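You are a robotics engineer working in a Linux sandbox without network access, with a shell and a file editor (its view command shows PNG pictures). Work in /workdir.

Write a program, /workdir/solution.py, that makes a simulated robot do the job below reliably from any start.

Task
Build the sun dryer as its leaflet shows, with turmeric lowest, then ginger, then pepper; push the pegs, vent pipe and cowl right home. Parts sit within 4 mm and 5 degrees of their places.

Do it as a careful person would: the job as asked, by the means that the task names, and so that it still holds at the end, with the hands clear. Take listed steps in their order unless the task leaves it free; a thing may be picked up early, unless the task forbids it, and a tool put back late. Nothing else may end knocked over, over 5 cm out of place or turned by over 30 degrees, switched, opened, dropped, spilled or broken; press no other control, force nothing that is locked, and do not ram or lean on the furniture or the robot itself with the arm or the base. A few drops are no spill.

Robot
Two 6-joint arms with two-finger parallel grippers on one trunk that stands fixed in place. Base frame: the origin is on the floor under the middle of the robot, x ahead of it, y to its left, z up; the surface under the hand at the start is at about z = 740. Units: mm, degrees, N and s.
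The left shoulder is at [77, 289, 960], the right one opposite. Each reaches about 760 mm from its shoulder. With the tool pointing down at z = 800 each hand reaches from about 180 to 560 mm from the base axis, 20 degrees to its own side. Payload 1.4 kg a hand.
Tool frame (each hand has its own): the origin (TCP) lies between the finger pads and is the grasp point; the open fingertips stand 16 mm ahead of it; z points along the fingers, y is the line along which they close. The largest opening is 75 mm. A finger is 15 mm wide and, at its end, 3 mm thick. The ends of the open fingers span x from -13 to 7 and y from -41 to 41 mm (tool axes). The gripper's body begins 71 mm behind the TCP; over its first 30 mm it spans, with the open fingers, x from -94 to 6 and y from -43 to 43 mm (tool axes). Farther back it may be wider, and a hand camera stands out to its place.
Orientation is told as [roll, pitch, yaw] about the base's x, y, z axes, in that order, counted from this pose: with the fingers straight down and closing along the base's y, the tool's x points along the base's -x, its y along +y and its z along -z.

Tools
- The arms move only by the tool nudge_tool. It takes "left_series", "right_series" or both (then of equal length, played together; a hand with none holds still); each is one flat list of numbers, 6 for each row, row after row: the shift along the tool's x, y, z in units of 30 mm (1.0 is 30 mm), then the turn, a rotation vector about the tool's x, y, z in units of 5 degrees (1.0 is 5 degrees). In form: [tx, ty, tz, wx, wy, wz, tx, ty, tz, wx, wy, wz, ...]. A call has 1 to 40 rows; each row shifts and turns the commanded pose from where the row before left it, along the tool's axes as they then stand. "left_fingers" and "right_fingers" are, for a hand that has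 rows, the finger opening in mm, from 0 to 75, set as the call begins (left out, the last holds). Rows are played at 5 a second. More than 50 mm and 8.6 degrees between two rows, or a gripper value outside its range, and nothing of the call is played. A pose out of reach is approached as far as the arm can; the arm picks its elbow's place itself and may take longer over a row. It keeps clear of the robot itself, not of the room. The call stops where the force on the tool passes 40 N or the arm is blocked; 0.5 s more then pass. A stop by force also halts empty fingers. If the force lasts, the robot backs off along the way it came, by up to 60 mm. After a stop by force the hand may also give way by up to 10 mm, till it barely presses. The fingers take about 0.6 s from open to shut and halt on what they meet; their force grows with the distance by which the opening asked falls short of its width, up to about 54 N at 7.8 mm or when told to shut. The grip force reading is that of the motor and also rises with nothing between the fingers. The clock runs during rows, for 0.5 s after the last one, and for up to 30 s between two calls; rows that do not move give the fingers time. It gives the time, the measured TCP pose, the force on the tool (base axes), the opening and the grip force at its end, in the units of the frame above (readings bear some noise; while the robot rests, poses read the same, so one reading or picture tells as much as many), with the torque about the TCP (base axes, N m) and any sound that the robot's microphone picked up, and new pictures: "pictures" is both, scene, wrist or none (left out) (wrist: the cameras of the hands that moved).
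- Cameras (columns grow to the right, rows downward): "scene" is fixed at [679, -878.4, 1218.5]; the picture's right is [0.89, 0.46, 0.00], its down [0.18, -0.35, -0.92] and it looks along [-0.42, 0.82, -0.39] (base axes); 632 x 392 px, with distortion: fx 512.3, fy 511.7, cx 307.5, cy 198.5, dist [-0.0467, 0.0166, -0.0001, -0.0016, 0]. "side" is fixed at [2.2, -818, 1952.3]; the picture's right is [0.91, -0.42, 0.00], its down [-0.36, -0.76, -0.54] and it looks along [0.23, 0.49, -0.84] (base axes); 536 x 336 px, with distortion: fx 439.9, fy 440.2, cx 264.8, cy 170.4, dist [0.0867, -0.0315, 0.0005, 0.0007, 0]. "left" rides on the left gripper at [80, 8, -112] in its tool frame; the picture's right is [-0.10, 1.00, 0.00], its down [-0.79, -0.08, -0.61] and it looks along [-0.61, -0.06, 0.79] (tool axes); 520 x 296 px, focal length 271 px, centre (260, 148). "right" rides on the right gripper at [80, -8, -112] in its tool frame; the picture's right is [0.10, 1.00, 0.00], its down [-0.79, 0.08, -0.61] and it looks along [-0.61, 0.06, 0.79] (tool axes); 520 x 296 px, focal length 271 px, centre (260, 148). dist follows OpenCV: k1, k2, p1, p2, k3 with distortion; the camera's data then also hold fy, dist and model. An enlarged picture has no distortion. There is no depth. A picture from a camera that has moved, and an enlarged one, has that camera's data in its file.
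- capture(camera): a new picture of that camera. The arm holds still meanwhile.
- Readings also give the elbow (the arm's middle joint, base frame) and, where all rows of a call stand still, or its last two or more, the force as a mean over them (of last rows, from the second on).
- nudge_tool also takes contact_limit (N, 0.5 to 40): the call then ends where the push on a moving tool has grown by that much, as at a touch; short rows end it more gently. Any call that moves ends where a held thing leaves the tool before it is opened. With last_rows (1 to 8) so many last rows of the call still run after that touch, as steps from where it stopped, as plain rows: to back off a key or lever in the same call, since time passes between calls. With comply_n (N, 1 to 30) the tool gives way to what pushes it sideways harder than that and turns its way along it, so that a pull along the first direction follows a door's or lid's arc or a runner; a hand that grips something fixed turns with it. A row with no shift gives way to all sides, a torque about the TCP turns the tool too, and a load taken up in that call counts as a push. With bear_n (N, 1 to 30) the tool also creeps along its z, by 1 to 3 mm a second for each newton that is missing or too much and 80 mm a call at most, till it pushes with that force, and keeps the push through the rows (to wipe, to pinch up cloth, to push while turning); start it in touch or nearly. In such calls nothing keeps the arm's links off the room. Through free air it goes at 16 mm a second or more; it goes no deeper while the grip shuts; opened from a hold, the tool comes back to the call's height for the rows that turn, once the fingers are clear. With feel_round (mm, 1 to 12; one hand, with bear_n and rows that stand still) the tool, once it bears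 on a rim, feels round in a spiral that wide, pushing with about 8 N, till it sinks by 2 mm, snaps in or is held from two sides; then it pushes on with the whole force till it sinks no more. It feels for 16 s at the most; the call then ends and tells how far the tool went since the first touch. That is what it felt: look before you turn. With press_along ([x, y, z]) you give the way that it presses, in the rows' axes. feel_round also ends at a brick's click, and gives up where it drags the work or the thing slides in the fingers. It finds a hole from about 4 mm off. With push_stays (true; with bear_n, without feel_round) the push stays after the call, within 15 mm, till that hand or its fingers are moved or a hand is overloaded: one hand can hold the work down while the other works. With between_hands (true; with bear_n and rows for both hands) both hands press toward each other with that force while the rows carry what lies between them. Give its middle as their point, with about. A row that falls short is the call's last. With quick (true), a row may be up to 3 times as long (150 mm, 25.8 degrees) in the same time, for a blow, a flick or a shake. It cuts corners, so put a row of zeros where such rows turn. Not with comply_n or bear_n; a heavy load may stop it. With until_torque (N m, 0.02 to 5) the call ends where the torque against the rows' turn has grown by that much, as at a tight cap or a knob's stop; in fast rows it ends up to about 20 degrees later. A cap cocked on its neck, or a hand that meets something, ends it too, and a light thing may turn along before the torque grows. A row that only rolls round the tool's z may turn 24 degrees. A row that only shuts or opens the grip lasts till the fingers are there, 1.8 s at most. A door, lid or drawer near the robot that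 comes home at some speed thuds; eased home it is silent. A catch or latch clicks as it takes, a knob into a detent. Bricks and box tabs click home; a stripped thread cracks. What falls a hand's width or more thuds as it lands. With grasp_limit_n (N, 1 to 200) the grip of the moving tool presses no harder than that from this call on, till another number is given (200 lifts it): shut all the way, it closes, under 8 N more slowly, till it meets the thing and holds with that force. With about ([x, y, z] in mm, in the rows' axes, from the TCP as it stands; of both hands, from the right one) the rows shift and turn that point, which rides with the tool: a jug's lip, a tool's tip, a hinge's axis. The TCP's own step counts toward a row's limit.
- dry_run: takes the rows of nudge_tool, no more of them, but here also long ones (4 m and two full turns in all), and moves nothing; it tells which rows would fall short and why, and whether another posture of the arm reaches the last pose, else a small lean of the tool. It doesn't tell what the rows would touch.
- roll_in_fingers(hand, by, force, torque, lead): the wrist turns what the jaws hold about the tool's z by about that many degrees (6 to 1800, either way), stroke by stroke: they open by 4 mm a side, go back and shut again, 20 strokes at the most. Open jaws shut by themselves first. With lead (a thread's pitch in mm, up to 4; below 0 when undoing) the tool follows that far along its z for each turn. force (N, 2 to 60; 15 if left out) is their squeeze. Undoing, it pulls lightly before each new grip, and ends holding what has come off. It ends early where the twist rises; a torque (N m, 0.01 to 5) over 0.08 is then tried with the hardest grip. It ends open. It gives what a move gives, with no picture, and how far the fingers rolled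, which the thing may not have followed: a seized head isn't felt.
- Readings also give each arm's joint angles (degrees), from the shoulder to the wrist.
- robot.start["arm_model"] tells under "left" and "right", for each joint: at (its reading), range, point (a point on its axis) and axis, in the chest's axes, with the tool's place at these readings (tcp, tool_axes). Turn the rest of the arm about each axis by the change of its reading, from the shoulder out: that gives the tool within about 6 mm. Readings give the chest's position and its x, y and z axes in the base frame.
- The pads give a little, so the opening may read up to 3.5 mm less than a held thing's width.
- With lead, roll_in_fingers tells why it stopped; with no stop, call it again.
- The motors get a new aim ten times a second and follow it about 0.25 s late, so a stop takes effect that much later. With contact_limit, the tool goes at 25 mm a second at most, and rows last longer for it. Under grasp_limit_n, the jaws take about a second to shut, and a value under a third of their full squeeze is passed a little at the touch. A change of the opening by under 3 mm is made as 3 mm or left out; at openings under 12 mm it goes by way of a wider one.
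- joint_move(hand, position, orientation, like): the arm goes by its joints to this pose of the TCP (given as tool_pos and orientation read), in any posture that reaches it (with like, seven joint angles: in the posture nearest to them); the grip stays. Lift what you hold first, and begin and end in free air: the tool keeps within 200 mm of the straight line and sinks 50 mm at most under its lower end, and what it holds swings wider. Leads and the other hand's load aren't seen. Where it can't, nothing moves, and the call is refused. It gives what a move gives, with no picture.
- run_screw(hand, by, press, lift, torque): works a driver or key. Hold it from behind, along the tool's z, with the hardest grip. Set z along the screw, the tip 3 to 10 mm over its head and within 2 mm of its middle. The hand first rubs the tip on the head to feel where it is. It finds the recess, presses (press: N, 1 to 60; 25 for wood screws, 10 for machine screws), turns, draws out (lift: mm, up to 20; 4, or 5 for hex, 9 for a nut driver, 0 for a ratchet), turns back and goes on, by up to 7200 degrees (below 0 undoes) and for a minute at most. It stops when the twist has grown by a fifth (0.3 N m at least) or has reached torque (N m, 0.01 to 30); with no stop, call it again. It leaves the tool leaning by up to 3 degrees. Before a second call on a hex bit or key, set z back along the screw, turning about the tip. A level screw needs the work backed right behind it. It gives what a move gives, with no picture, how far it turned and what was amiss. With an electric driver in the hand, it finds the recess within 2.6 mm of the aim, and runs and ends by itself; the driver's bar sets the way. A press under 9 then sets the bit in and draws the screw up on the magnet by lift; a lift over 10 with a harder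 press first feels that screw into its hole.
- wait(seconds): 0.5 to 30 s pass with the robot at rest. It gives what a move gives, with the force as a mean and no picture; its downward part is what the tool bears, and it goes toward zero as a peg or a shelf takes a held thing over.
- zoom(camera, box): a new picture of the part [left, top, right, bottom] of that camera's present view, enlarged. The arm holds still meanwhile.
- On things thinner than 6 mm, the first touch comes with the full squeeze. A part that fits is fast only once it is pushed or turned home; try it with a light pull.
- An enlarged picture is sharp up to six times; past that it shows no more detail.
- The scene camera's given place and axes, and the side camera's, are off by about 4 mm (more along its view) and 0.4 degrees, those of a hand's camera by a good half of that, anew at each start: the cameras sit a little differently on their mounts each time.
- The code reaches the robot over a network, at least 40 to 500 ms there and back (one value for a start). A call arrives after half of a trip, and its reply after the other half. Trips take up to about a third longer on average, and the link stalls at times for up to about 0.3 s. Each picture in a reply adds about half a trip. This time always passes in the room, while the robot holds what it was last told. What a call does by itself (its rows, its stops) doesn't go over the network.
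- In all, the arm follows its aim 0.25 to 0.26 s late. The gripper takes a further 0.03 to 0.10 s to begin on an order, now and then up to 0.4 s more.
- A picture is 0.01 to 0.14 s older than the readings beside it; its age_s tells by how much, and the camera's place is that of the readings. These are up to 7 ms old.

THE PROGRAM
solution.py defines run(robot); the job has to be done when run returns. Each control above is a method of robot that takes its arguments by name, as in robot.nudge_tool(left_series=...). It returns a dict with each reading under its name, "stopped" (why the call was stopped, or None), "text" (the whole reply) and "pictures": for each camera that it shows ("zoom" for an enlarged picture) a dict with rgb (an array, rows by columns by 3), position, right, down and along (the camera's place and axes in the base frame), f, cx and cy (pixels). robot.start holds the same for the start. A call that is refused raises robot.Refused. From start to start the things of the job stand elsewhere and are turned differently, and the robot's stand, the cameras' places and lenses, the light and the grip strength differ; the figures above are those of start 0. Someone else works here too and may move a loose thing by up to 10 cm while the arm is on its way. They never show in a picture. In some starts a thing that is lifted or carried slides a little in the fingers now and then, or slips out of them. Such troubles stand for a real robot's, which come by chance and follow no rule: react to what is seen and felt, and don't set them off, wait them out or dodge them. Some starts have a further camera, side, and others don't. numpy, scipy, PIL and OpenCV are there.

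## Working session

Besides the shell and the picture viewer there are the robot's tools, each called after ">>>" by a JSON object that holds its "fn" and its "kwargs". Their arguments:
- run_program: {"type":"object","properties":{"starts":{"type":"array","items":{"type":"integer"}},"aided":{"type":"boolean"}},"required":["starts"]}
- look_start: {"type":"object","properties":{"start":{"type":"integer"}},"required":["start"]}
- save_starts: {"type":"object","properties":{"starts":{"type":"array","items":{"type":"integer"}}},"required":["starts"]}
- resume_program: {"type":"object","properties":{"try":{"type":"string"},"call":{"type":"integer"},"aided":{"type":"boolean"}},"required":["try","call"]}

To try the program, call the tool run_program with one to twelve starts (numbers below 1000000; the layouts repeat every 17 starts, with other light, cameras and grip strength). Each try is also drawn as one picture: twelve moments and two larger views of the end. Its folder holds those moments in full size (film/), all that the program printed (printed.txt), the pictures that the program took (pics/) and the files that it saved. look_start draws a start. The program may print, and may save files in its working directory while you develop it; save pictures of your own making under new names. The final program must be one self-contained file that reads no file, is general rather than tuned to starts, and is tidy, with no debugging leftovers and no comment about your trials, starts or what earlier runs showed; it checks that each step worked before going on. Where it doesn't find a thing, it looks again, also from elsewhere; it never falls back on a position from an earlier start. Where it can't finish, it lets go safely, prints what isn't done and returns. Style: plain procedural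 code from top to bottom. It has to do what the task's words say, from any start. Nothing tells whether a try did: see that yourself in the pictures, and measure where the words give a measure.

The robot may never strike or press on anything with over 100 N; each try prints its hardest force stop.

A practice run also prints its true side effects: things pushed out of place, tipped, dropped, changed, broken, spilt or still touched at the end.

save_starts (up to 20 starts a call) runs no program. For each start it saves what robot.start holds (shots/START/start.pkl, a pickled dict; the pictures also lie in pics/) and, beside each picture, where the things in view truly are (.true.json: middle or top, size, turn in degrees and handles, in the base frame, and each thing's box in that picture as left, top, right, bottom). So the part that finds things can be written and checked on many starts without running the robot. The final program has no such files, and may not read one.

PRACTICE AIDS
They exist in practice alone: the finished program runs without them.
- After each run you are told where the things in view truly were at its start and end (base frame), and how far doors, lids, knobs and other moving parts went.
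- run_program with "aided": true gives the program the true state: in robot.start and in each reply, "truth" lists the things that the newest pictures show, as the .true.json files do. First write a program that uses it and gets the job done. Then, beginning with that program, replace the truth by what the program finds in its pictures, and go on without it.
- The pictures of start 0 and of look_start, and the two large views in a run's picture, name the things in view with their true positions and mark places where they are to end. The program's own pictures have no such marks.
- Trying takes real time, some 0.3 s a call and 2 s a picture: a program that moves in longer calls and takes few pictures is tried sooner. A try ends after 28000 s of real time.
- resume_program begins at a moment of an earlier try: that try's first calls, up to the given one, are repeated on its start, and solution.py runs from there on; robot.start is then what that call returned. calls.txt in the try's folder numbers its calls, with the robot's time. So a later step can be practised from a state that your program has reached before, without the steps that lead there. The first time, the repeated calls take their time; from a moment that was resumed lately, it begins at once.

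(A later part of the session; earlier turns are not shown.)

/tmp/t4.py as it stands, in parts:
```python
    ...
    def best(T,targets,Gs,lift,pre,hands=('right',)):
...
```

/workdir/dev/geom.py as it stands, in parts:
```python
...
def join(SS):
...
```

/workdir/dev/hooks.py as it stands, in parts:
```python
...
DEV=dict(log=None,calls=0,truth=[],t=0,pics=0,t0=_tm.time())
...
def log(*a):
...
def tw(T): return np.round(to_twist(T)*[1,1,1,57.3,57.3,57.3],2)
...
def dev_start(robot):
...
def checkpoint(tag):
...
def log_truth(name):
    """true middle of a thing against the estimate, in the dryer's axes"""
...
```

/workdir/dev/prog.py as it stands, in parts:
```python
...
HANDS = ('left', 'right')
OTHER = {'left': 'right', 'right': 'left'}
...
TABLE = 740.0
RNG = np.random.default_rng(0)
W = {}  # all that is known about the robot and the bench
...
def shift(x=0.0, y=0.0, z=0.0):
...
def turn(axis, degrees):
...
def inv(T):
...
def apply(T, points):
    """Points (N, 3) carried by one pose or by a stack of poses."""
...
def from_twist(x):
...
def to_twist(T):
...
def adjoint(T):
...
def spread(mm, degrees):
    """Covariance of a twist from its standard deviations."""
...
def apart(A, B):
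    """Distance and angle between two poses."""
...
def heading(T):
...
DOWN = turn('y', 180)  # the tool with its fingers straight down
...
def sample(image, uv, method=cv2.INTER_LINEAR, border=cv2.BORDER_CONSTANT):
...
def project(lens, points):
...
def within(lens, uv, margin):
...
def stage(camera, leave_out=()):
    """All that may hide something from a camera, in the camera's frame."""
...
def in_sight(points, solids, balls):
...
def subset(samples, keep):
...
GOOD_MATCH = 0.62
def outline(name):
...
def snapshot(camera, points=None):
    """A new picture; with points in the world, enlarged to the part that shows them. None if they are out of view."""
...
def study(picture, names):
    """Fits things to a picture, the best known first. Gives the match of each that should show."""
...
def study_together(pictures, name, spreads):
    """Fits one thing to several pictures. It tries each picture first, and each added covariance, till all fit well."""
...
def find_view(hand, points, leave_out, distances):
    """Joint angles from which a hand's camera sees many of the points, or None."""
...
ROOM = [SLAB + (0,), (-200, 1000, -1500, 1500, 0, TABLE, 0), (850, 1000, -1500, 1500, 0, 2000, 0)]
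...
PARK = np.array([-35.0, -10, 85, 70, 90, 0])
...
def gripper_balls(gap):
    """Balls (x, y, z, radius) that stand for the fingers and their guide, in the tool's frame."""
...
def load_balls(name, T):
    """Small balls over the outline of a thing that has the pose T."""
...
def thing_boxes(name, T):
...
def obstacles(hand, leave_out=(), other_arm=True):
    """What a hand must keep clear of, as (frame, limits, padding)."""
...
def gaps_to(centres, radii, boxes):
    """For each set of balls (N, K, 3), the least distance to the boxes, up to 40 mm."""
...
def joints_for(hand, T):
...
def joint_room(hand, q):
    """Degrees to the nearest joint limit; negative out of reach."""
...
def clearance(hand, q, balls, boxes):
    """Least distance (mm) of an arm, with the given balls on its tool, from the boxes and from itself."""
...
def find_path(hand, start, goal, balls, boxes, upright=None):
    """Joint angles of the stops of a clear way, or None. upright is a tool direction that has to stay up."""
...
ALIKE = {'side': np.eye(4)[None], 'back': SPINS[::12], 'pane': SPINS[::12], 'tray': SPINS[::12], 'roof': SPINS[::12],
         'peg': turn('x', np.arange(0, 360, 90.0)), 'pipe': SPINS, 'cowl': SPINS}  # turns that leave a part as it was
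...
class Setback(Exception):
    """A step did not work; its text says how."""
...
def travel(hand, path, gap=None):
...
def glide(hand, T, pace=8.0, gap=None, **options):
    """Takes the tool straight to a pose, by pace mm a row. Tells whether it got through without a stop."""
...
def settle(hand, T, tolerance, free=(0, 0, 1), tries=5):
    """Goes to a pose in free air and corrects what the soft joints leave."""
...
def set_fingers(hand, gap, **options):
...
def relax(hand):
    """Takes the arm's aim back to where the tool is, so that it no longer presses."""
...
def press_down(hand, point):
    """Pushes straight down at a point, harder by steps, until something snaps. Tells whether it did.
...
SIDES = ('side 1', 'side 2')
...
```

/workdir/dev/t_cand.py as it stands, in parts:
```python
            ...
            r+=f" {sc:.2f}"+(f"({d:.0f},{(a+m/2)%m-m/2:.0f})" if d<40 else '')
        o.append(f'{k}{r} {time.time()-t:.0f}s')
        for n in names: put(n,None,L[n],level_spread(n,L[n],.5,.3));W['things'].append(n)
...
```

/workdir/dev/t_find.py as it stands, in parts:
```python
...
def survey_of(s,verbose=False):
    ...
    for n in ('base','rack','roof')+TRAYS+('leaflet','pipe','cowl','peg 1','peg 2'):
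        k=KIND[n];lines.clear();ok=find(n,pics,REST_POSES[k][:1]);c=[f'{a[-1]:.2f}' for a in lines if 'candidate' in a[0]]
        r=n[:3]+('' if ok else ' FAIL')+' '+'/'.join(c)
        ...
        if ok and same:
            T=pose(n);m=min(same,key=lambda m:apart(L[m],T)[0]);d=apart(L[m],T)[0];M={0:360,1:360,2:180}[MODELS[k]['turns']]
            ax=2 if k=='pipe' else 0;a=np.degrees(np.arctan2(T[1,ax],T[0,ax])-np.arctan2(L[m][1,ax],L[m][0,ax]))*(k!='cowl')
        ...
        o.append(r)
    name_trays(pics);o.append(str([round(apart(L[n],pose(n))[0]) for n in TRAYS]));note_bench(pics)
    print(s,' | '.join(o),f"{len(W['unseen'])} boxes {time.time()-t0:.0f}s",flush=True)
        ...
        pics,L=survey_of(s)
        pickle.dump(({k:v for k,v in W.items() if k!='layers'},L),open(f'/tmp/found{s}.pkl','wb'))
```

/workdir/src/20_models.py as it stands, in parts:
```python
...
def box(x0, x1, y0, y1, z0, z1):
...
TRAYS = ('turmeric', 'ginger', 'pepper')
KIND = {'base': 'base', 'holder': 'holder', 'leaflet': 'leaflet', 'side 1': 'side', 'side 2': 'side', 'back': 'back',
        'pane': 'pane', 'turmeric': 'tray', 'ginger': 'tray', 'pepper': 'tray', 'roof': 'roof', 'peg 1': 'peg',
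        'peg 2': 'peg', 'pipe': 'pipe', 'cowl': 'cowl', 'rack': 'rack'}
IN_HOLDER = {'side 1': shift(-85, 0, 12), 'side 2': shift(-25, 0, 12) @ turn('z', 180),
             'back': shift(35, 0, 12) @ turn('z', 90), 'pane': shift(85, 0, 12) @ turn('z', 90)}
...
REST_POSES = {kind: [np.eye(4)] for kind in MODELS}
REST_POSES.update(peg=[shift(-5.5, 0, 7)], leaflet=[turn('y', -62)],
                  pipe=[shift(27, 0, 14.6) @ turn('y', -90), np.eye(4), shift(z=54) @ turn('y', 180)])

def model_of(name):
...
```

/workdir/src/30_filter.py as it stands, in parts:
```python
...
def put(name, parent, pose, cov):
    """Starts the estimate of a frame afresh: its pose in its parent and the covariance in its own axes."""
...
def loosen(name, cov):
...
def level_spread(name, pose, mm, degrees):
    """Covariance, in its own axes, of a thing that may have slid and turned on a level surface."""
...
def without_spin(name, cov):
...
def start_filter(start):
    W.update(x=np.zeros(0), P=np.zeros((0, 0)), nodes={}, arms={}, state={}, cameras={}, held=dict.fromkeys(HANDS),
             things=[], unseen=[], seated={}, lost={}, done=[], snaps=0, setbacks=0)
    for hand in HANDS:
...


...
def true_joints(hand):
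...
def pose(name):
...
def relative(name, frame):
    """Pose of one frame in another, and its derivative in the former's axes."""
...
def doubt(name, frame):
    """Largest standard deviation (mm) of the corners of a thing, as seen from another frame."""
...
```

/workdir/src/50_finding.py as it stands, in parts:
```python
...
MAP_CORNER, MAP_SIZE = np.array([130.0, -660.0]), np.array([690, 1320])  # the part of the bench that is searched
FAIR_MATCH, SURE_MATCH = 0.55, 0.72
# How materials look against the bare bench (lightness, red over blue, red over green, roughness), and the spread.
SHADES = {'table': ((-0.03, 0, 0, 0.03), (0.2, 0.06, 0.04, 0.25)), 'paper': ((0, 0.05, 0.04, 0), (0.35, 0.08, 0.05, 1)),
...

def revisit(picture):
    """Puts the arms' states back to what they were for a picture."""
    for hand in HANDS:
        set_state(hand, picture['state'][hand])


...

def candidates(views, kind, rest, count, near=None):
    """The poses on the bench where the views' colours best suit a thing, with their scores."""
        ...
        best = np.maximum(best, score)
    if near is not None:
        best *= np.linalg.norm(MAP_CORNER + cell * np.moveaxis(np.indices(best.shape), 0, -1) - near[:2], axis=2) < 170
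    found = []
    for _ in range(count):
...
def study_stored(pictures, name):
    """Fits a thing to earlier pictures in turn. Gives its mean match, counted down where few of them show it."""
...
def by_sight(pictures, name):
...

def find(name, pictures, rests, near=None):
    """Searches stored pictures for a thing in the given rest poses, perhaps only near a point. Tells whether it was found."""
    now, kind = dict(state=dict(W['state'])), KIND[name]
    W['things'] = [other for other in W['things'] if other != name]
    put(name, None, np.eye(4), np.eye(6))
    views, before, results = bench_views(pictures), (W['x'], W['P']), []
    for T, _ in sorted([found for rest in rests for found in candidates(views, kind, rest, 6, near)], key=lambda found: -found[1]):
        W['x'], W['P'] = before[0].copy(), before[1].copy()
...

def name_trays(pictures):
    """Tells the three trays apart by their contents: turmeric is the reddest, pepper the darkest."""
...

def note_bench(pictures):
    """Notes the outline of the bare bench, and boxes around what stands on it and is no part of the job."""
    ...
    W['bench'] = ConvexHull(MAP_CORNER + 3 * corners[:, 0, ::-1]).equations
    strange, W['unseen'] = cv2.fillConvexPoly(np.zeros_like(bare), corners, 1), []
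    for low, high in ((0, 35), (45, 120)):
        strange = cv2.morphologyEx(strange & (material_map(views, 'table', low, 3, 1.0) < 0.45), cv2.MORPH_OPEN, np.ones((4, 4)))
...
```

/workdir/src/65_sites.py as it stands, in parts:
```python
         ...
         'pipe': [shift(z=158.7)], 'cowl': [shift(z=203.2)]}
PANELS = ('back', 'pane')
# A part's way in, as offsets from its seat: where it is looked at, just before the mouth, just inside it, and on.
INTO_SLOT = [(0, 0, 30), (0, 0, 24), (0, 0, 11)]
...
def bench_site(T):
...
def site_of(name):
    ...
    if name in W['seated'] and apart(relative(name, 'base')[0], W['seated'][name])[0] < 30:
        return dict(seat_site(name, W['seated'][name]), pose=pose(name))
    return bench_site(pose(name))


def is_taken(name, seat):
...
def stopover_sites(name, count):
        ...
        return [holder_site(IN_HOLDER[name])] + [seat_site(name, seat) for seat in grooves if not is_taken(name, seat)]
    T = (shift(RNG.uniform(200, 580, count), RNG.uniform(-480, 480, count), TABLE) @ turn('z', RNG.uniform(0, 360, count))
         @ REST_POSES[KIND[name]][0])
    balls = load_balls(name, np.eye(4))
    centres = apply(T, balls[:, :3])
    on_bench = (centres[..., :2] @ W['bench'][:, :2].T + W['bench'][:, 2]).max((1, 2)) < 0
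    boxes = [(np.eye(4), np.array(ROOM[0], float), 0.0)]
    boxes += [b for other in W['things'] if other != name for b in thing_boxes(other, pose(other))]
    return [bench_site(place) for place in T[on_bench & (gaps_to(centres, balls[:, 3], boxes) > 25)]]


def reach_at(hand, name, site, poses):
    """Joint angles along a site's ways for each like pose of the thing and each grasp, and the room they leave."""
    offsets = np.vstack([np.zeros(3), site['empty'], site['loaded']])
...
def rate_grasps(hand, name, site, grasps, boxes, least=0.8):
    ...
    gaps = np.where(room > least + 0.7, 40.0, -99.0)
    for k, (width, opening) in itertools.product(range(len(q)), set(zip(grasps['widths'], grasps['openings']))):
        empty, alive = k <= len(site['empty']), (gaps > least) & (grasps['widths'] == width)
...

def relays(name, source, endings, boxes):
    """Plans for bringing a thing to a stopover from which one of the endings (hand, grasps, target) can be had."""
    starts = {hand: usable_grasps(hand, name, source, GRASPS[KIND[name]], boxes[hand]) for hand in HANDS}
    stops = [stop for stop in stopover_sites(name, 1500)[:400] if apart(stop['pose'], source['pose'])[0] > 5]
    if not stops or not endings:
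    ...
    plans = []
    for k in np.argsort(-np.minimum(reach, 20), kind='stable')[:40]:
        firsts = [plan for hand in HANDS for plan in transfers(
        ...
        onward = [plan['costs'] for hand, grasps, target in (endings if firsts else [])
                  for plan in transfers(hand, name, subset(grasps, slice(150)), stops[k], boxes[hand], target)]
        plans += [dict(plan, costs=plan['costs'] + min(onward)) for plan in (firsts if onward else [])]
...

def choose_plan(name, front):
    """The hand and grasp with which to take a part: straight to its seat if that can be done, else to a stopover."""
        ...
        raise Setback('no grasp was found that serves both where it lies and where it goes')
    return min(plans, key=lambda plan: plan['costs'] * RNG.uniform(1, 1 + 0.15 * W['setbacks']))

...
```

View /tmp/m.png

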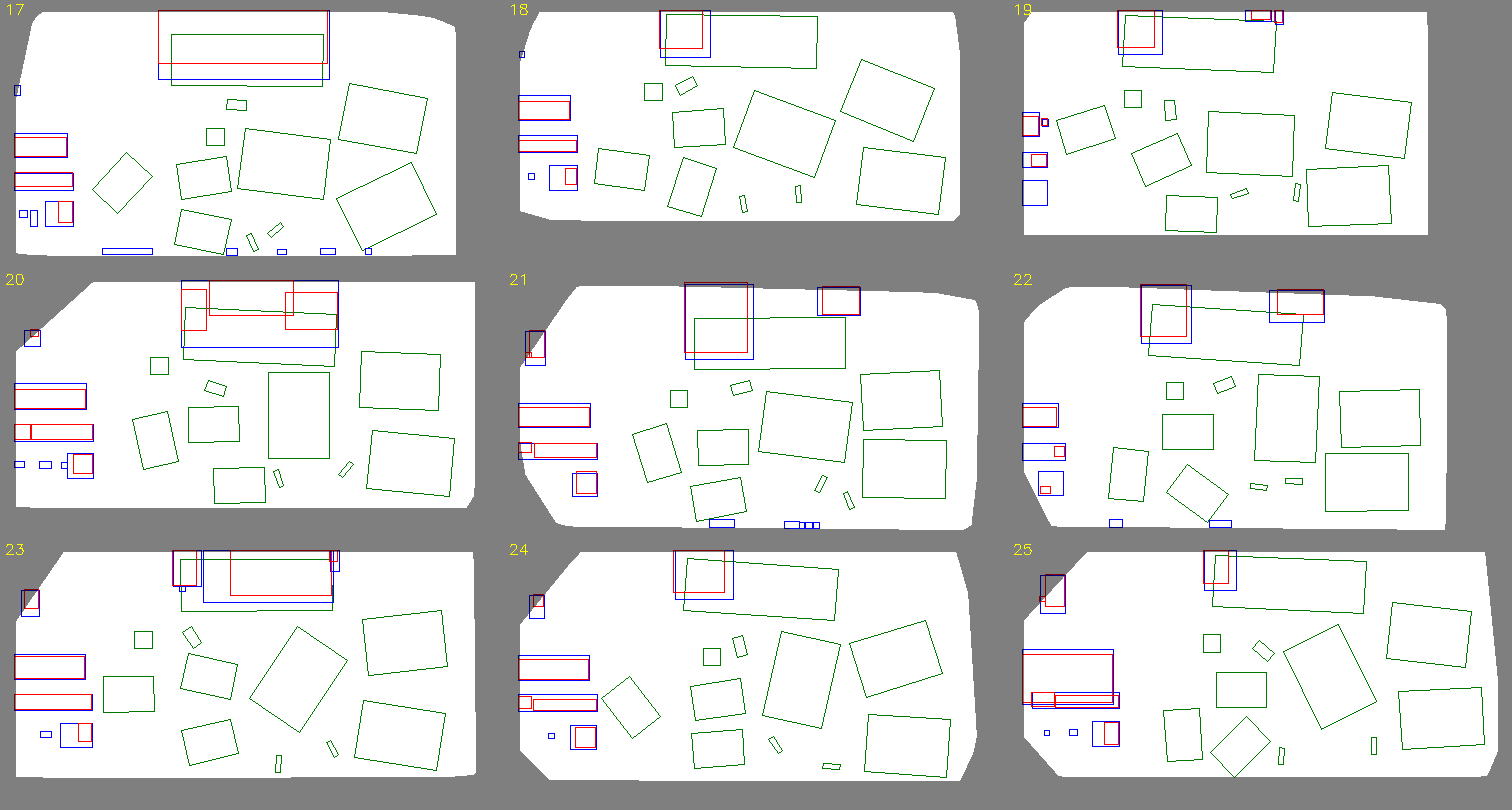

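```bash
cd /workdir && python3 - <<'E'
s=open('src/50_finding.py').read()
a=s.index('def name_trays');b=s.index('def note_bench')
s=s[:a]+'''def name_trays(pictures, names):
    """Tells trays that have just been found apart by the colour of their contents."""
    now, colours = dict(state=dict(W['state'])), {name: [np.zeros(4)] for name in names}
    inside = np.array([(x, y, 5.0) for x in range(-45, 46, 6) for y in range(-27, 28, 6)])
    for picture, name in itertools.product([picture for picture in pictures if picture.get('shades') is not None], names):
        revisit(picture)
        scene, points = stage(picture['camera'], [name]), apply(relative(name, picture['eye'])[0], inside)
        uv = project(picture, points)
        shown = within(picture, uv, 2) & (points[:, 2] > 20) & in_sight(points, scene['solids'], scene['balls'])
        colours[name] += list(sample(picture['shades'], uv[None])[0, shown])
    revisit(now)
    log('   trays', {name: np.mean(colours[name], 0) for name in names})  # DEV
    order = min(itertools.permutations(names), key=lambda order: sum(
        np.square((np.mean(colours[seen], 0)[:3] - SPICES[name]) * (1, 2, 3)).sum() for name, seen in zip(names, order)))
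    W['nodes'].update(zip(names, [W['nodes'][seen] for seen in order]))


'''+s[b:]
s=s.replace('''    strange, W['unseen'] = cv2.fillConvexPoly(np.zeros_like(bare), corners, 1), []
''','''    strange, W['unseen'] = cv2.erode(cv2.fillConvexPoly(np.zeros_like(bare), corners, 1), np.ones((21, 21)), borderValue=0), []
''')
s=s.replace("FAIR_MATCH, SURE_MATCH = 0.55, 0.72\n","FAIR_MATCH, SURE_MATCH = 0.55, 0.72\n")
s=s.replace("\n\ndef revisit","SPICES = {'turmeric': (-0.38, 0.45, 0.27), 'ginger': (-0.26, 0.2, 0.07), 'pepper': (-0.64, 0.02, 0)}\n\n\ndef revisit",1)
s=s.replace("def candidates(views, kind, rest, count, near=None):","def candidates(views, kind, rest, count):")
s=s.replace('''    if near is not None:
        best *= np.linalg.norm(MAP_CORNER + cell * np.moveaxis(np.indices(best.shape), 0, -1) - near[:2], axis=2) < 170
''','')
s=s.replace('''def find(name, pictures, rests, near=None):
    """Searches stored pictures for a thing in the given rest poses, perhaps only near a point. Tells whether it was found."""''','''def find(name, pictures, rests):
    """Searches stored pictures for a thing in the given rest poses. Tells whether it was found."""''').replace("rest, 6, near)","rest, 6)")
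s=s.replace("    W['things'] = [other for other in W['things'] if other != name]\n","")
open('src/50_finding.py','w').write(s)

s=open('src/20_models.py').read()
s=s.replace('''                  pipe=[shift(27, 0, 14.6) @ turn('y', -90), np.eye(4), shift(z=54) @ turn('y', 180)])''','''                  pipe=[shift(27, 0, 14.6) @ turn('y', -90), np.eye(4), shift(z=54) @ turn('y', 180)],
                  side=[np.eye(4), shift(80, 0, 8) @ turn('y', -90), shift(-80, 0, 18) @ turn('y', 90)])''')
open('src/20_models.py','w').write(s)

s=open('src/30_filter.py').read()
s=s.replace("things=[], unseen=[], seated={}, lost={}, done=[], snaps=0, setbacks=0)","things=[], unseen=[], seated={}, pushed=set(), done=[], snaps=0, setbacks=0)")
open('src/30_filter.py','w').write(s)

s=open('src/65_sites.py').read()
s=s.replace("PANELS = ('back', 'pane')\n","SIDES, PANELS, PEGS = ('side 1', 'side 2'), ('back', 'pane'), ('peg 1', 'peg 2')\nPUSH_FITS = PEGS + ('pipe', 'cowl')\nSTEPS = SIDES + ('back',) + TRAYS + ('pane', 'roof') + PUSH_FITS\n")
s=s.replace('''        return dict(seat_site(name, W['seated'][name]), pose=pose(name))
    return bench_site(pose(name))''','''        return dict(seat_site(name, W['seated'][name]), pose=pose(name))
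    if W['nodes'][name]['parent'] == 'holder':
        return dict(holder_site(IN_HOLDER[name]), pose=pose(name))
    return bench_site(pose(name))''')
a=s.index("    T = (shift(RNG.uniform(200, 580");b=s.index('def reach_at')
s=s[:a]+'''    T = (shift(RNG.uniform(200, 580, count), RNG.uniform(-480, 480, count), TABLE) @ turn('z', RNG.uniform(0, 360, count))
         @ REST_POSES[KIND[name]][0])
    balls = load_balls(name, np.eye(4))
    centres = apply(T, balls[:, :3])
    on_bench = (centres[..., :2] @ W['bench'][:, :2].T + W['bench'][:, 2]).max((1, 2)) < -15
    boxes = [(np.eye(4), np.array(limits, float), 0.0) for limits in ROOM[:1] + W['unseen']]
    boxes += [b for other in W['things'] if other != name for b in thing_boxes(other, pose(other))]
    gaps = np.where(on_bench, gaps_to(centres, balls[:, 3], boxes), 0)
    return [dict(bench_site(place), cost=(40 - gap) / 2) for place, gap in zip(T, gaps) if gap > 14]


'''+s[b:]
s=s.replace('''def relays(name, source, endings, boxes):
    """Plans for bringing a thing to a stopover from which one of the endings (hand, grasps, target) can be had."""''','''def relays(name, source, boxes, endings, later):
    """Plans for bringing a thing to a stopover from which, among the later boxes, an ending (hand, grasps, target) can be had."""''')
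s=s.replace("stopover_sites(name, 1500)[:400]","stopover_sites(name, 4000)[:400]")
s=s.replace("for k in np.argsort(-np.minimum(reach, 20), kind='stable')[:40]:","for k in np.argsort([stop['cost'] for stop in stops] - np.minimum(reach, 20))[:60]:")
s=s.replace("subset(grasps, slice(150)), stops[k], boxes[hand], target)]","subset(grasps, slice(150)), stops[k], later[hand], target)]")
a=s.index('def choose_plan')
s=s[:a]+'''def cheapest(plans):
    """The best of some plans; after setbacks, chance has a growing share in the choice."""
    if not plans:
        raise Setback('no grasp was found that serves both where it lies and where it goes')
    return min(plans, key=lambda plan: plan['costs'] * RNG.uniform(1, 1 + 0.1 * W['setbacks']))


def boxes_for(name):
    return {hand: obstacles(hand, [name], False) for hand in HANDS}


def choose_plan(name, front):
    """The hand and grasp with which to take a part: straight to its seat if that can be done, else to a stopover."""
    source, boxes = site_of(name), boxes_for(name)
    endings = endings_at(name, target_sites(name, front), boxes)
    return cheapest(direct_plans(name, source, endings, boxes) or relays(name, source, boxes, endings, boxes))


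def rehearse(front):
    """Goes through the steps in thought. Gives for each what will be in the way, the endings and the cost."""
    kept, steps = {key: W[key].copy() for key in ('x', 'P', 'nodes', 'seated')}, {}
    for name in STEPS:
        boxes, targets = boxes_for(name), target_sites(name, front)
        endings = endings_at(name, targets, boxes)
        detour = (1000 if name == 'pane' else 60) + min([grasps['costs'][0] for _, grasps, _ in endings], default=5000)
        plan = min(direct_plans(name, site_of(name), endings, boxes), key=lambda plan: plan['costs'],
                   default=dict(costs=detour, target=targets[0]))
        steps[name] = dict(boxes=boxes, endings=endings, cost=plan['costs'])
        W['seated'][name] = plan['target']['home']
        put(name, 'base', W['seated'][name], np.eye(6))
    W.update(kept)
    return steps


def finger_depth(poses, x, y, z):
    """How far the deepest of some points on a plane lies inside a finger's outline, for each tool pose."""
    points = apply(inv(poses), np.array(list(itertools.product([x], np.linspace(*y, 7), np.linspace(*z, 7)))))
    across, along = points[..., 0], points[..., 2]
    return np.minimum(np.minimum(16 - along, 7 - across), 0.8 * (across + 5) + 0.6 * (16 - along)).max(1)


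def pinch_poses(count):
    """Tool poses in a peg's seat with one finger behind its head and the other on the tenon, beside its tip; and their costs."""
    lean, tilt, yaw, y, z = RNG.uniform((-75, -14, -20, -10, -4), (75, 14, 20, 10, 10), (count, 5)).T
    poses = (shift(-1, y, z) @ turn('z', yaw) @ turn('y', tilt) @ turn('x', lean) @ turn('z', RNG.choice((-90, 90), count))
             @ DOWN @ shift(z=-16))
    above_roof = apply(poses, box(-5, 7, -24, 24, 16, 16))[..., 2].min(1) + 7
    margins = np.min([finger_depth(poses, -18, (-7, 7), (-7, 7)) - 2, finger_depth(poses, 16, (-18, 18), (-7, 11.5)) - 2, above_roof]
                     + [-finger_depth(poses, x, (-3.5, 3.5), (-3.5, 3.5)) for x in (16, 26)], 0)
    keep = margins > 1.5
    return poses[keep], (np.hypot(tilt, yaw) / 6 + np.abs(lean) / 60 + 10 / np.clip(margins, 1, 3))[keep]
'''
open('src/65_sites.py','w').write(s)
E
cat > src/80_skills.py <<'E'
# ---------------------------------------------------------------- handling

# What takes a part, where that isn't both sides, and how high above their own origins such parts take it.
ANCHORS = {'side': (), 'pipe': ('roof',), 'cowl': ('pipe',)}
MOUTH_HEIGHTS = {'side': 125, 'roof': 28, 'pipe': 54}


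def path_to(hand, goal, gap):
    name, upright = W['held'][hand], None
    balls = gripper_balls(max(gap, W['state'][hand]['gap']))
    if name:
        T = relative(name, hand)[0]
        balls = np.vstack([balls, load_balls(name, T)])
        upright = T[:3, 2] if KIND[name] == 'tray' else None
    return find_path(hand, true_joints(hand), goal, balls, obstacles(hand, [name]), upright)


def go(hand, goal, gap=None):
    """Takes an arm to true joint angles by a clear way."""
    path = path_to(hand, goal, gap or 0) if joint_room(hand, goal) > -1 else None
    if path is None:
        raise Setback('no clear way was found')
    travel(hand, path, gap)


def go_near(hand, poses, gap=None):
    """Goes to the first of some tool poses that is within reach and has room, or else to the roomiest."""
    name, q = W['held'][hand], joints_for(hand, poses)
    balls = gripper_balls(gap or W['state'][hand]['gap'])
    if name:
        balls = np.vstack([balls, load_balls(name, relative(name, hand)[0])])
    go(hand, q[np.minimum(clearance(hand, q, balls, obstacles(hand, [name])), 10).argmax()], gap)


def park(hand):
    if np.abs(true_joints(hand) - PARK).max() > 10:
        go(hand, PARK)


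def pass_through(hand, offsets, **options):
    """Moves the tool, without turning it, through offsets from where it is."""
    start = pose(hand)
    return all(glide(hand, shift(*offset) @ start, **options) for offset in offsets)


def misfit(name, T):
    """How far a thing is from a pose, in mm and degrees, going by the nearest of its like poses."""
    offsets = inv(T @ ALIKE[KIND[name]]) @ pose(name)
    middle, turns = model_of(name)['middle'], to_twist(offsets)[:, 3:] * (1, 1, model_of(name)['turns'] > 0)
    nearest = apart(np.eye(4), offsets)[1].argmin()
    return np.linalg.norm(apply(offsets[nearest], middle) - middle), np.degrees(np.linalg.norm(turns[nearest]))


def site_pose(name, site):
    """Where a thing has to go at a site; in the dryer, that goes by where the parts that take it really are."""
    if site['frame'] != 'base':
        return (pose(site['frame']) if site['frame'] else np.eye(4)) @ site['seat']
    anchors, base = ANCHORS.get(KIND[name], SIDES), pose('base')
    if name in PEGS:
        anchors = [min(SIDES, key=lambda side: apart(W['seated'][side], site['seat'])[0])]
    if not anchors:
        return base @ site['seat']
    real = np.array([apply(relative(other, 'base')[0], (0, 0, MOUTH_HEIGHTS[KIND[other]]))[0] for other in anchors])
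    ideal = np.array([apply(W['seated'][other], (0, 0, MOUTH_HEIGHTS[KIND[other]]))[0] for other in anchors])
    skew = np.degrees((real[0, 1] - real[-1, 1]) / (ideal[0, 0] - ideal[-1, 0])) if len(anchors) == 2 else 0.0
    return base @ shift(*(real - ideal).mean(0)) @ turn('z', skew) @ site['seat']


def in_tool_spread(name, T, mm, degrees):
    """Covariance, in a held thing's axes, from standard deviations in the tool's; T is its pose in the tool."""
    A = adjoint(inv(T))
    return without_spin(name, A @ spread(mm, degrees) @ A.T)


def check_place(name, pictures):
    """Makes sure that a thing still stands where it was seen."""
    before = pose(name)
    spreads = [level_spread(name, before, 0.3, 0.3), level_spread(name, before, 10, 7)]
    matches = study_together(pictures, name, spreads)
    log('  place', name, np.round(matches, 2), misfit(name, before))  # DEV
    if max(matches, default=1) < GOOD_MATCH or misfit(name, before)[0] > 8:
        raise Setback(f'the {name} was not where it had been seen')


def check_grip(hand, pictures):
    """Measures how the held thing sits in the fingers; it can slide and turn between their pads."""
    name = W['held'][hand]
    T = relative(name, hand)[0]
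    spreads = [in_tool_spread(name, T, (1.2, 0.15, 1.2), (0.5, 2, 0.5)), in_tool_spread(name, T, (8, 0.3, 8), (1.5, 12, 1.5))]
    matches = study_together(pictures, name, spreads)
    log('  grip', name, np.round(matches, 2), 'slid', tw(relative(name, hand)[0] @ inv(W['nodes'][name]['pose'])))  # DEV
    if W['state'][hand]['gap'] < 1.5:
        raise Setback(f'the {name} slipped out of the fingers')
    return max(matches, default=0) > GOOD_MATCH


def look_at(cameras, points, names):
    """Enlarged pictures of some points, with the named things fitted to them."""
    pictures = [picture for picture in (snapshot(camera, points) for camera in cameras) if picture]
    for picture in pictures:
        study(picture, names)
    return pictures


def dryer(leave_out=None):
    return ['base'] + [name for name in W['seated'] if name != leave_out]


def take(name, plan):
    """Looks at a thing from close by, grips it, lifts it and checks the grip."""
    hand, grasp, opening = plan['hand'], plan['poses'], plan['openings']
    park(OTHER[hand])
    backed = [shift(z=up) @ pose(name) @ grasp @ shift(z=-back) for back, up in ((65, 0), (45, 25), (25, 45), (0, 60), (0, 42))]
    go_near(hand, np.array(backed), opening)
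    study(snapshot(hand), [other for other in W['things'] if other != name])
    check_place(name, look_at([hand], outline(name), []))
    log_truth(name)  # DEV
    go(hand, joints_for(hand, shift(z=18) @ pose(name) @ grasp))
    settle(hand, shift(z=18) @ pose(name) @ grasp, 1.2)
    check_place(name, look_at([hand], outline(name), []))
    settle(hand, shift(z=18) @ pose(name) @ grasp, 1.2)
    if not glide(hand, pose(name) @ grasp, 5, contact_limit=14) and not glide(hand, pose(name) @ grasp, 4, contact_limit=10):
        raise Setback('the fingers met something')
    settle(hand, pose(name) @ grasp, 1.2, (0, 0, 0), 3)
    log('  before grip', tw(inv(pose(hand)) @ pose(name) @ grasp))  # DEV
    set_fingers(hand, 0)
    if abs(W['state'][hand]['gap'] - plan['widths'] + 1.2) > 3.2:
        set_fingers(hand, opening)
        raise Setback(f'the fingers missed the {name}')
    in_hand = from_twist(to_twist(relative(name, hand)[0] @ grasp) * (1, 0, 1, 0, 1, 0)) @ inv(grasp)
    put(name, hand, in_hand, in_tool_spread(name, in_hand, (0.8, 0.3, 0.8), 0.8))
    W['held'][hand] = name
    W['seated'].pop(name, None)
    pass_through(hand, plan['source']['loaded'][::-1] + plan['source']['loaded'][-1] * 0, pace=6)
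    check_grip(hand, look_at([hand, 'scene'], outline(name), []))
    mm, degrees = apart(inv(in_hand), inv(relative(name, hand)[0]))
    if mm > 7 or degrees > 12:
        raise Setback(f'the {name} slid in the fingers')


def like_pose(hand, name, site):
    """The like pose in which the held thing goes to a site most easily with the grip as it is, or None."""
    grasp = dict(poses=inv(relative(name, hand)[0])[None], widths=np.array([W['grip']['widths']]),
                 openings=np.array([W['grip']['openings']]))
    costs = rate_grasps(hand, name, dict(site, pose=site_pose(name, site)), grasp, obstacles(hand, [name], False), -1.5)[:, 0]
    return ALIKE[KIND[name]][costs.argmin()] if np.isfinite(costs.min()) else None


def look_at_work(hand, name, site, helper=False):
    """Measures a held part together with what is to take it; the other hand's camera can add a view."""
    points = np.vstack([outline(name), apply(site_pose(name, site) @ inv(pose(name)), outline(name))])
    fixed = {'base': dryer(), 'holder': ['holder'], None: []}[site['frame']]
    view = find_view(OTHER[hand], points, [name], (200, 380)) if helper else None
    path = path_to(OTHER[hand], view, 12) if view is not None else None
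    if path:
        travel(OTHER[hand], path, 12)
    pictures = look_at(['scene', hand] + [OTHER[hand]] * bool(path), points, [])
    if fixed:
        matches = study_together(pictures, fixed[0], [level_spread(fixed[0], pose(fixed[0]), mm, mm / 2) for mm in (0.2, 6)])
        for other in fixed[1:]:
            loosen(other, without_spin(other, spread(0.15, 0.15)))
        matches += [match for picture in pictures for match in study(picture, fixed[1:]).values()]
        if max(matches, default=1) < FAIR_MATCH:
            raise Setback(f'the {fixed[0]} was not where it had been seen')
    seen = check_grip(hand, pictures)
    log('  doubt', doubt(name, 'base'), 'helper', bool(path))  # DEV
    park(OTHER[hand])
    return seen


def slide_in(hand, goal, way):
    """Follows a way in by feel. Gives the number of its points that were reached before the part was held up."""
    for k in range(1, len(way)):
        direction = (way[k] - way[k - 1]) / np.linalg.norm(way[k] - way[k - 1])
        for _ in range(2):
            glide(hand, goal(way[k]), 4, contact_limit=16)
            lag = (goal(way[k]) - pose(hand))[:3, 3] @ direction
            log('  at', way[k], 'lag', lag, tw(inv(goal(way[k])) @ pose(hand)))  # DEV
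            if lag < 2.6:
                break
        else:
            return k
    return len(way)


def let_go(hand, name, site):
    """Takes the push off a thing that stands, opens the fingers, backs away and sees where it has come to rest."""
    relax(hand)
    T = pose(name)
    set_fingers(hand, W['grip']['openings'])
    W['held'][hand] = None
    if site['frame']:
        put(name, site['frame'], inv(pose(site['frame'])) @ T, without_spin(name, spread(0.8, 0.8)))
    else:
        T = shift(*T[:2, 3], site['seat'][2, 3]) @ inv(shift(*site['seat'][:3, 3])) @ site['seat'] @ site['like']
        put(name, None, T, level_spread(name, T, 2.5, 2.5))
    if 'home' in site:
        W['seated'][name] = site['home']
    pass_through(hand, site['empty'])
    pictures = look_at([hand, 'scene'], outline(name), dryer(name))
    wide = without_spin(name, spread(5, 5)) if site['frame'] else level_spread(name, T, 10, 10)
    matches = study_together(pictures, name, [wide * 0, wide])
    log('  result', name, np.round(matches, 2), misfit(name, site_pose(name, site)))  # DEV
    log_truth(name)  # DEV
    if max(matches, default=1) < FAIR_MATCH:
        raise Setback(f'the {name} did not stay where it was put')


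def put_in(hand, name, site):
    """Carries the held thing to a site and puts it in; where it is held up, it is drawn back and measured anew."""
    def goal(offset):
        return shift(*offset) @ site_pose(name, site) @ site['like'] @ inv(relative(name, hand)[0])

    def choose_like():
        site['like'] = like_pose(hand, name, site)
        if site['like'] is None:
            raise Setback(f'with this grip, the place for the {name} is out of reach')

    look, mouth, *inside = site['loaded']
    steps = int(np.linalg.norm(inside[0] - mouth) / 4.5) + 2 if inside else 1
    way = np.vstack([np.linspace(mouth, (inside + [mouth])[0], steps)] + inside[1:] + [(0, 0, 0.5 * (name in PEGS))])
    choose_like()
    go_near(hand, np.array([goal(look + (0, 0, rise)) for rise in (25, 12, 0)]))
    look_at_work(hand, name, site)
    for attempt in range(4):
        choose_like()
        go(hand, joints_for(hand, goal(look)))
        settle(hand, goal(look), 1.2)
        seen = look_at_work(hand, name, site, attempt > 0)
        if site['frame'] and not attempt and (not seen or doubt(name, site['frame']) > 0.8):
            look_at_work(hand, name, site, True)
        log_truth(name)  # DEV
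        checkpoint('hover ' + name)  # DEV
        inward = (way[1] - way[0]) / np.linalg.norm(way[1] - way[0])
        aside = np.cross(inward, RNG.normal(0, 0.5 * max(attempt - 1, 0), 3))
        settle(hand, goal(look), 1.5)
        settle(hand, goal(mouth + aside), 0.7, inward)
        snaps, reached = W['snaps'], slide_in(hand, goal, way + aside)
        if reached == len(way):
            if name not in PEGS:
                glide(hand, goal((0, 0, -1.5)), 2, contact_limit=12)
            look_at_work(hand, name, site)
            mm, degrees = misfit(name, site_pose(name, site))
            log('  held misfit', mm, degrees)  # DEV
            if mm < (3.2 if site['frame'] else 6) and degrees < 6:
                if name in ('pipe', 'cowl') and 'home' in site:
                    push_home(hand, name, snaps)
                return let_go(hand, name, site)
        relax(hand)
        for offset in list(way[:reached][::-1]) + [look]:
            if np.linalg.norm((goal(offset) - pose(hand))[:3, 3]) > 8:
                glide(hand, goal(offset), 6)
    raise Setback(f'the {name} would not go in')


def push_home(hand, name, snaps):
    """Presses the held pipe or cowl down until it snaps in; snaps is the count from before it was set on."""
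    for _ in range(2):
        if W['snaps'] == snaps:
            relax(hand)
            press_down(hand, pose(name)[:3, 3])
    if W['snaps'] > snaps:
        W['pushed'].add(name)


def pinch_home(name):
    """Squeezes a peg that has been started home between two fingers, so that the push doesn't shift the dryer."""
    site, (poses, costs), choices = seat_site(name, W['seated'][name]), pinch_poses(20000), []
    short = -(inv(site_pose(name, site)) @ pose(name))[0, 3]
    behind, opening = shift(-max(short - 13, 0)), min(48 + 2 * max(short, 0), 75)
    for hand in HANDS:
        boxes, rooms, gaps = obstacles(hand, [name], False), [], []
        for offset, gap in ((shift(z=30) @ behind, opening), (behind, opening), (np.eye(4), 46)):
            q = joints_for(hand, site_pose(name, site) @ offset @ poses)
            rooms.append(joint_room(hand, q))
            gaps.append(clearance(hand, q, gripper_balls(gap), boxes))
        room, gap = np.min(rooms, 0), np.min(gaps, 0)
        choices += [dict(hand=hand, poses=poses[k], costs=costs[k] + 15 / room[k] + 2 / gap[k])
                    for k in np.flatnonzero((room > 1.5) & (gap > 0.5))]
    plan = cheapest(choices)
    hand = plan['hand']
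    log('  pinch', hand, short, plan['costs'], len(choices), tw(plan['poses']))  # DEV

    def goal(offset):
        return site_pose(name, site) @ offset @ plan['poses']

    park(OTHER[hand])
    go(hand, joints_for(hand, goal(shift(z=30) @ behind)), opening)
    settle(hand, goal(shift(z=18) @ behind), 1.5)
    look_at([hand, 'scene'], np.vstack([outline(name), apply(site_pose(name, site), box(-30, 40, -35, 35, -20, 20))]), dryer())
    settle(hand, goal(shift(z=18) @ behind), 1.0)
    if not glide(hand, goal(behind), 4, contact_limit=14) and not glide(hand, goal(behind), 3, contact_limit=10):
        raise Setback('the fingers met something')
    settle(hand, goal(np.eye(4)), 0.8, (0, 0, 0), 4)
    checkpoint('pinch ' + name)  # DEV
    snaps = W['snaps']
    set_fingers(hand, 0)
    set_fingers(hand, 0)
    if W['snaps'] > snaps:
        W['pushed'].add(name)
    set_fingers(hand, 52)
    pass_through(hand, RISE)
    loosen(name, np.diag([short ** 2 / 9, 0.1, 0.1, 1e-3, 1e-3, 1e-3]))
    W['x'][W['nodes'][name]['at']][0] += short * (name in W['pushed'])
    pictures = look_at([hand, 'scene'], outline(name), dryer(name))
    matches = study_together(pictures, name, [np.zeros((6, 6)), np.diag([short ** 2, 0, 0, 0, 0, 0])])
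    log('  pinched', name in W['pushed'], np.round(matches, 2), misfit(name, site_pose(name, site)))  # DEV
    log_truth(name)  # DEV
E
cat > src/90_job.py <<'E'
# ---------------------------------------------------------------- the job

SURVEY = np.array([[-10, -5, 85, 78, 105, -100], [15, -5, 90, 75, 115, -90], [40, -10, 95, 70, 120, -100],
                   [60, 20, 75, 60, 110, -100], [45, 35, 55, 70, 110, -100], [25, 5, 85, 75, 90, 0],
                   [35, 10, 80, 70, 75, 90]], float)  # joint angles that hold a hand's camera high over the bench
OVER_BENCH, OVER_BACK = (0, 900, -900, 900, 0, TABLE + 175, 0), (580, 900, -900, 900, 0, TABLE + 275, 0)
BY_SIZE = ('base', 'holder', 'roof') + SIDES + PANELS + TRAYS + ('leaflet', 'pipe', 'cowl') + PEGS
MOST_SETBACKS = 14


def survey_pictures(scatter):
    """Pictures of the whole bench from high above; scatter (degrees) gives other viewpoints."""
    for hand in HANDS:
        park(hand)
    pictures = [snapshot('scene')]
    for hand in HANDS:
        poses = SURVEY + RNG.uniform(-scatter, scatter, SURVEY.shape) * (1.5, 0.7, 0.7, 0.7, 1, 2)
        for q in poses[clearance(hand, poses, gripper_balls(12), obstacles(hand)) > 25]:
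            path = path_to(hand, q, 12)
            if path:
                travel(hand, path, 12)
                pictures.append(snapshot(hand))
        park(hand)
    return pictures


def find_rack(pictures):
    """Finds the holder with the four boards that stand in it at the start."""
    if find('rack', pictures, REST_POSES['rack']):
        W['nodes']['holder'] = W['nodes'].pop('rack')
        W['things'][-1:] = ['holder', *IN_HOLDER]
        for name, T in IN_HOLDER.items():
            put(name, 'holder', T, spread((0.5, 0.5, 0.2), 0.3) + level_spread(name, T, 1.0, 0.3))


def drop_moved(pictures):
    """Forgets those things that the pictures no longer show where they were."""
    now = dict(state=dict(W['state']))
    for name in [name for name in BY_SIZE if name in W['things'] and name not in W['done']]:
        loosen(name, level_spread(name, pose(name), 2, 1.5))
        shown = by_sight(pictures, name)[:4]
        match = study_stored(shown, name)
        log('   still', name, len(shown), match)  # DEV
        if len(shown) > 1 and match < FAIR_MATCH:
            W['things'].remove(name)
            W['seated'].pop(name, None)
    revisit(now)


def survey(needed):
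    """Looks over the bench, checks what is known and finds what isn't. It looks again from elsewhere for what is needed."""
    pictures = []
    for scatter in (0, 12, 20):
        new = survey_pictures(scatter)
        drop_moved(new)
        pictures, missing = new + pictures[:16], [name for name in BY_SIZE if name not in W['things']]
        for name in missing:
            if name == 'holder' and name not in W['nodes']:
                find_rack(pictures)
            elif name not in W['things'] and (name not in IN_HOLDER or 'holder' in W['nodes']):
                find(name, pictures, REST_POSES[KIND[name]])
        name_trays(pictures, [name for name in TRAYS if name in missing and name in W['things']])
        if all(name in W['things'] for name in needed):
            note_bench(pictures)
            W['unseen'] += [OVER_BACK] * ('leaflet' not in W['things'])
            note_survey(pictures)  # DEV
            return
    raise Setback('not found: ' + ', '.join(name for name in needed if name not in W['things']))


def set_aside(hand, name):
    """Puts a held part back where it came from or, failing that, on a free place."""
    sites = [W['grip']['source']] + sorted(stopover_sites(name, 2000), key=lambda site: site['cost'])[:200]
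    usable = (site for site in sites if like_pose(hand, name, site) is not None)
    for site in itertools.islice(usable, 3):
        try:
            return put_in(hand, name, site)
        except Setback as problem:
            log('  SETBACK aside', problem)  # DEV
            if not W['held'][hand] or W['state'][hand]['gap'] < 1.5:
                return None
    for _ in range(12):
        lower = shift(z=-min(25, outline(name)[:, 2].min() - TABLE + 3)) @ pose(hand)
        if not joint_room(hand, joints_for(hand, lower)) > 0 or not glide(hand, lower, 4, contact_limit=8):
            break
    relax(hand)
    return set_fingers(hand, W['grip']['openings'])


def free_hands():
    """Leaves both hands empty and clear of the work, whatever state a step was left in."""
    for hand in HANDS:
        name = W['held'][hand]
        if name and W['state'][hand]['gap'] > 1.5:
            set_aside(hand, name)
        if W['held'][hand]:
            W['held'][hand] = None
            W['things'].remove(name)
        if pose(hand)[2, 3] < TABLE + 260:
            relax(hand)
            balls, boxes = gripper_balls(W['state'][hand]['gap']), obstacles(hand)
            poses = np.array([shift(z=up) @ pose(hand) @ shift(z=-back) for up, back in ((40, 0), (25, 20), (0, 40), (20, 0))])
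            gaps = np.minimum(clearance(hand, joints_for(hand, poses), balls, boxes), 12)
            if gaps.max() > -20:
                glide(hand, poses[gaps.argmax()], 6, contact_limit=20)


def attempt(name, step, *arguments):
    """Tries a step for a part. After a setback it frees the hands and looks over the bench again."""
    try:
        step(name, *arguments)
    except Setback as problem:
        log('SETBACK', name, problem)  # DEV
        W['setbacks'] += 1
        if W['setbacks'] > MOST_SETBACKS:
            raise
        free_hands()
        survey(['base', name])


def move(name, plan):
    log('PLAN', name, plan['hand'], plan['costs'], plan['target']['frame'], tw(plan['poses']))  # DEV
    checkpoint(name)  # DEV
    W['grip'] = plan
    take(name, plan)
    put_in(plan['hand'], name, plan['target'])


def is_handy(name, later):
    """Whether a part can go straight to its seat at its step, from where it lies now."""
    return any(plan['costs'] < 40 for plan in direct_plans(name, site_of(name), later['endings'], later['boxes']))


def make_handy(name, later):
    plans = relays(name, site_of(name), boxes_for(name), later['endings'], later['boxes'])
    if plans:
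        move(name, cheapest(plans))


def advance(name, front):
    """Does the next thing that brings a part toward its home."""
    if name not in W['things']:
        survey(['base', name])
    if name in PEGS and name in W['seated'] and misfit(name, pose('base') @ W['seated'][name])[0] < 24:
        return pinch_home(name)
    return move(name, choose_plan(name, front))


def is_home(name, front):
    if name not in W['seated'] or (name in PUSH_FITS and name not in W['pushed']):
        return False
    mm, degrees = np.array([misfit(name, pose('base') @ front @ seat) for seat in SEATS.get(name, SEATS.get(KIND[name]))]).min(0)
    log('  home?', name, mm, degrees)  # DEV
    return mm < 3.3 and degrees < 4.2


def build():
    W['unseen'] = [OVER_BENCH, OVER_BACK]
    survey(('base',) + STEPS)
    rehearsals = [(turn('z', degrees), rehearse(turn('z', degrees))) for degrees in (0, 180)]
    front, steps = min(rehearsals, key=lambda rehearsal: sum(step['cost'] for step in rehearsal[1].values()))
    log('front', heading(front), {name: round(step['cost']) for name, step in steps.items()})  # DEV
    W['front'] = front  # DEV
    for name in PUSH_FITS:  # the growing dryer can bar the way to small parts that lie close to it
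        for _ in range(3):
            if name in W['things'] and not is_handy(name, steps[name]):
                attempt(name, make_handy, steps[name])
    assemble(front)


def assemble(front):
    for name in STEPS:
        for _ in range(8):
            if name not in W['done']:
                attempt(name, advance, front)
                W['done'] += [name] * int(is_home(name, front))
        if name not in W['done']:
            raise Setback(f'the {name} did not come to sit in its place')


def run(robot):
    W['robot'] = robot
    W['robot'] = dev_start(robot)  # DEV
    start_filter(robot.start)
    for stint in (build, free_hands, lambda: park('left'), lambda: park('right')):
        try:
            stint()
        except (Setback, robot.Refused) as problem:
            print('Stopped:', problem)
    left_over = [name for name in STEPS if name not in W['done']]
    print('Not done: ' + ', '.join(left_over) if left_over else 'The dryer is built.')
    dev_end()  # DEV
E
cat >> dev/hooks.py <<'E'
def note_survey(pictures):
    if DEV['log'] and not _os.path.exists('survey.pkl'):
        _pk.dump(({k:v for k,v in W.items() if k not in('robot','layers')},[{k:v for k,v in p.items() if k!='shades'} for p in pictures],DEV['truth']),open('survey_done.pkl','wb'))
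def dev_end():
    checkpoint('end');print('setbacks',W['setbacks'],'cpu',round(_tm.process_time()))
E
cat > dev/t_plan.py <<'E'
from tools import *
for s in map(int,sys.argv[1:]):
    d,L=pickle.load(open(f'/tmp/found{s}.pkl','rb'));W.clear();W.update(d);W['pushed']=set();t=time.time();out=[]
    R=[(turn('z',g),rehearse(turn('z',g))) for g in(0,180)];front,steps=min(R,key=lambda r:sum(x['cost'] for x in r[1].values()));out.append(f'F{heading(front):.0f}')
    for n in PUSH_FITS:
        if not is_handy(n,steps[n]):
            P=relays(n,site_of(n),boxes_for(n),steps[n]['endings'],steps[n]['boxes'])
            if P: p=cheapest(P);put(n,None,p['target']['pose'],spread(.3,.1));out.append(f"stage {n} {p['costs']:.0f}")
            else: out.append(f'stage {n} ---')
    for n in STEPS:
        o=n[:3]+':'
        for k in range(3):
            try: p=choose_plan(n,front)
            except Setback: o+='---';T=target_sites(n,front)[0];break
            T=p['target'];o+=f"{p['hand'][0].upper()}{p['costs']:.0f}"+('w' if p['widths']==36 else '')
            if any(np.allclose(T['pose'],x['pose']) for x in target_sites(n,front)): break
            o+='>'
            if T['frame']=='base': W['seated'][n]=T['home']
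            put(n,None,T['pose'],spread(.3,.1))
        out.append(o)
        if 'home' not in T: T=target_sites(n,front)[0]
        W['seated'][n]=T['home'];put(n,'base',T['home'],spread(.3,.1))
    print(s,' '.join(out),f'{time.time()-t:.0f}s',flush=True)
E
python3 build.py; cd dev; python3 - <<'E'
s=open('t_find.py').read()
s=s.replace("k=KIND[n];lines.clear();ok=find(n,pics,REST_POSES[k][:1])","k=KIND[n];lines.clear();ok=find(n,pics,REST_POSES[k]) if n!='rack' else find_rack(pics) or 'holder' in W['things']")
s=s.replace("T=pose(n);","T=pose(n if n!='rack' else 'holder');").replace("name_trays(pics)","name_trays(pics,TRAYS)")
open('t_find.py','w').write(s)
E
(python3 t_find.py 17 18 19 20 21 >/dev/null; python3 t_plan.py 17 18 19 20 21) > /tmp/p0.txt 2>&1 & (python3 t_find.py 22 23 24 25 | cut -c1-400 | tail -1; python3 t_plan.py 22 23 24 25) > /tmp/p1.txt 2>&1; wait; cat /tmp/p0.txt /tmp/p1.txt
```

```text
17 F180 stage peg 1 32 sid:R6 sid:R6 bac:R10 tur:L29 gin:L14 pep:L15 pan:R24 roo:R13 peg:L17 peg:R15 pip:L11 cow:R7 8s
18 F180 stage peg 2 34 stage pipe 20 sid:R7 sid:R6 bac:R10 tur:R15 gin:L17 pep:L21 pan:R24 roo:R13 peg:R25 peg:R21 pip:L8 cow:L7 6s
19 F180 stage peg 2 31 sid:R7 sid:R6 bac:R12 tur:L16 gin:L13 pep:L13 pan:R25 roo:L14 peg:L18 peg:R16 pip:L10 cow:L6 7s
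20 F180 stage peg 1 32 stage peg 2 32 sid:R32>R10 sid:R18>L8 bac:R9 tur:L18 gin:R14 pep:L21 pan:R24 roo:R13 peg:L18 peg:R30>R16 pip:L15 cow:L8 10s
21 F180 stage peg 1 33 stage peg 2 30 stage pipe 24 sid:R6 sid:R6 bac:R10 tur:L48>L16 gin:R13 pep:L19 pan:R25 roo:R13 peg:R17 peg:R21 pip:L10 cow:L7 11s
25 bas 0.84(7,0) | rac 0.83(5,-0) | roo 0.88(5,0) | tur 0.86(5,-0) | gin 0.89(5,-0) | pep 0.86(4,-0) | lea 0.79(3,-1) | pip 0.71/0.90(3,0) | cow 0.78(4,0) | peg 0.89(4,-0) | peg 0.86(4,1) | [5, 4, 3] 13 boxes 11s
22 F180 stage peg 2 31 sid:L15 sid:R17w bac:R9 tur:L14 gin:L14 pep:L21 pan:R25 roo:R14 peg:R14 peg:R18 pip:L10 cow:L7 6s
23 F0 stage peg 1 27 stage peg 2 27 sid:R19>R9 sid:R25>L15 bac:R9 tur:L20 gin:L21 pep:L21 pan:R25 roo:R13 peg:R14 peg:R23 pip:R13 cow:L8 10s
24 F0 stage peg 2 31 sid:R25>R11 sid:R23w bac:R9 tur:L17 gin:L18 pep:L19 pan:R24 roo:R14 peg:L16 peg:R18 pip:R8 cow:R7 7s
25 F0 stage peg 2 32 sid:R18>L8 sid:R8 bac:R9 tur:R13 gin:R20 pep:R18 pan:R24 roo:R13 peg:R16 peg:R18 pip:L15 cow:R8 6s
```

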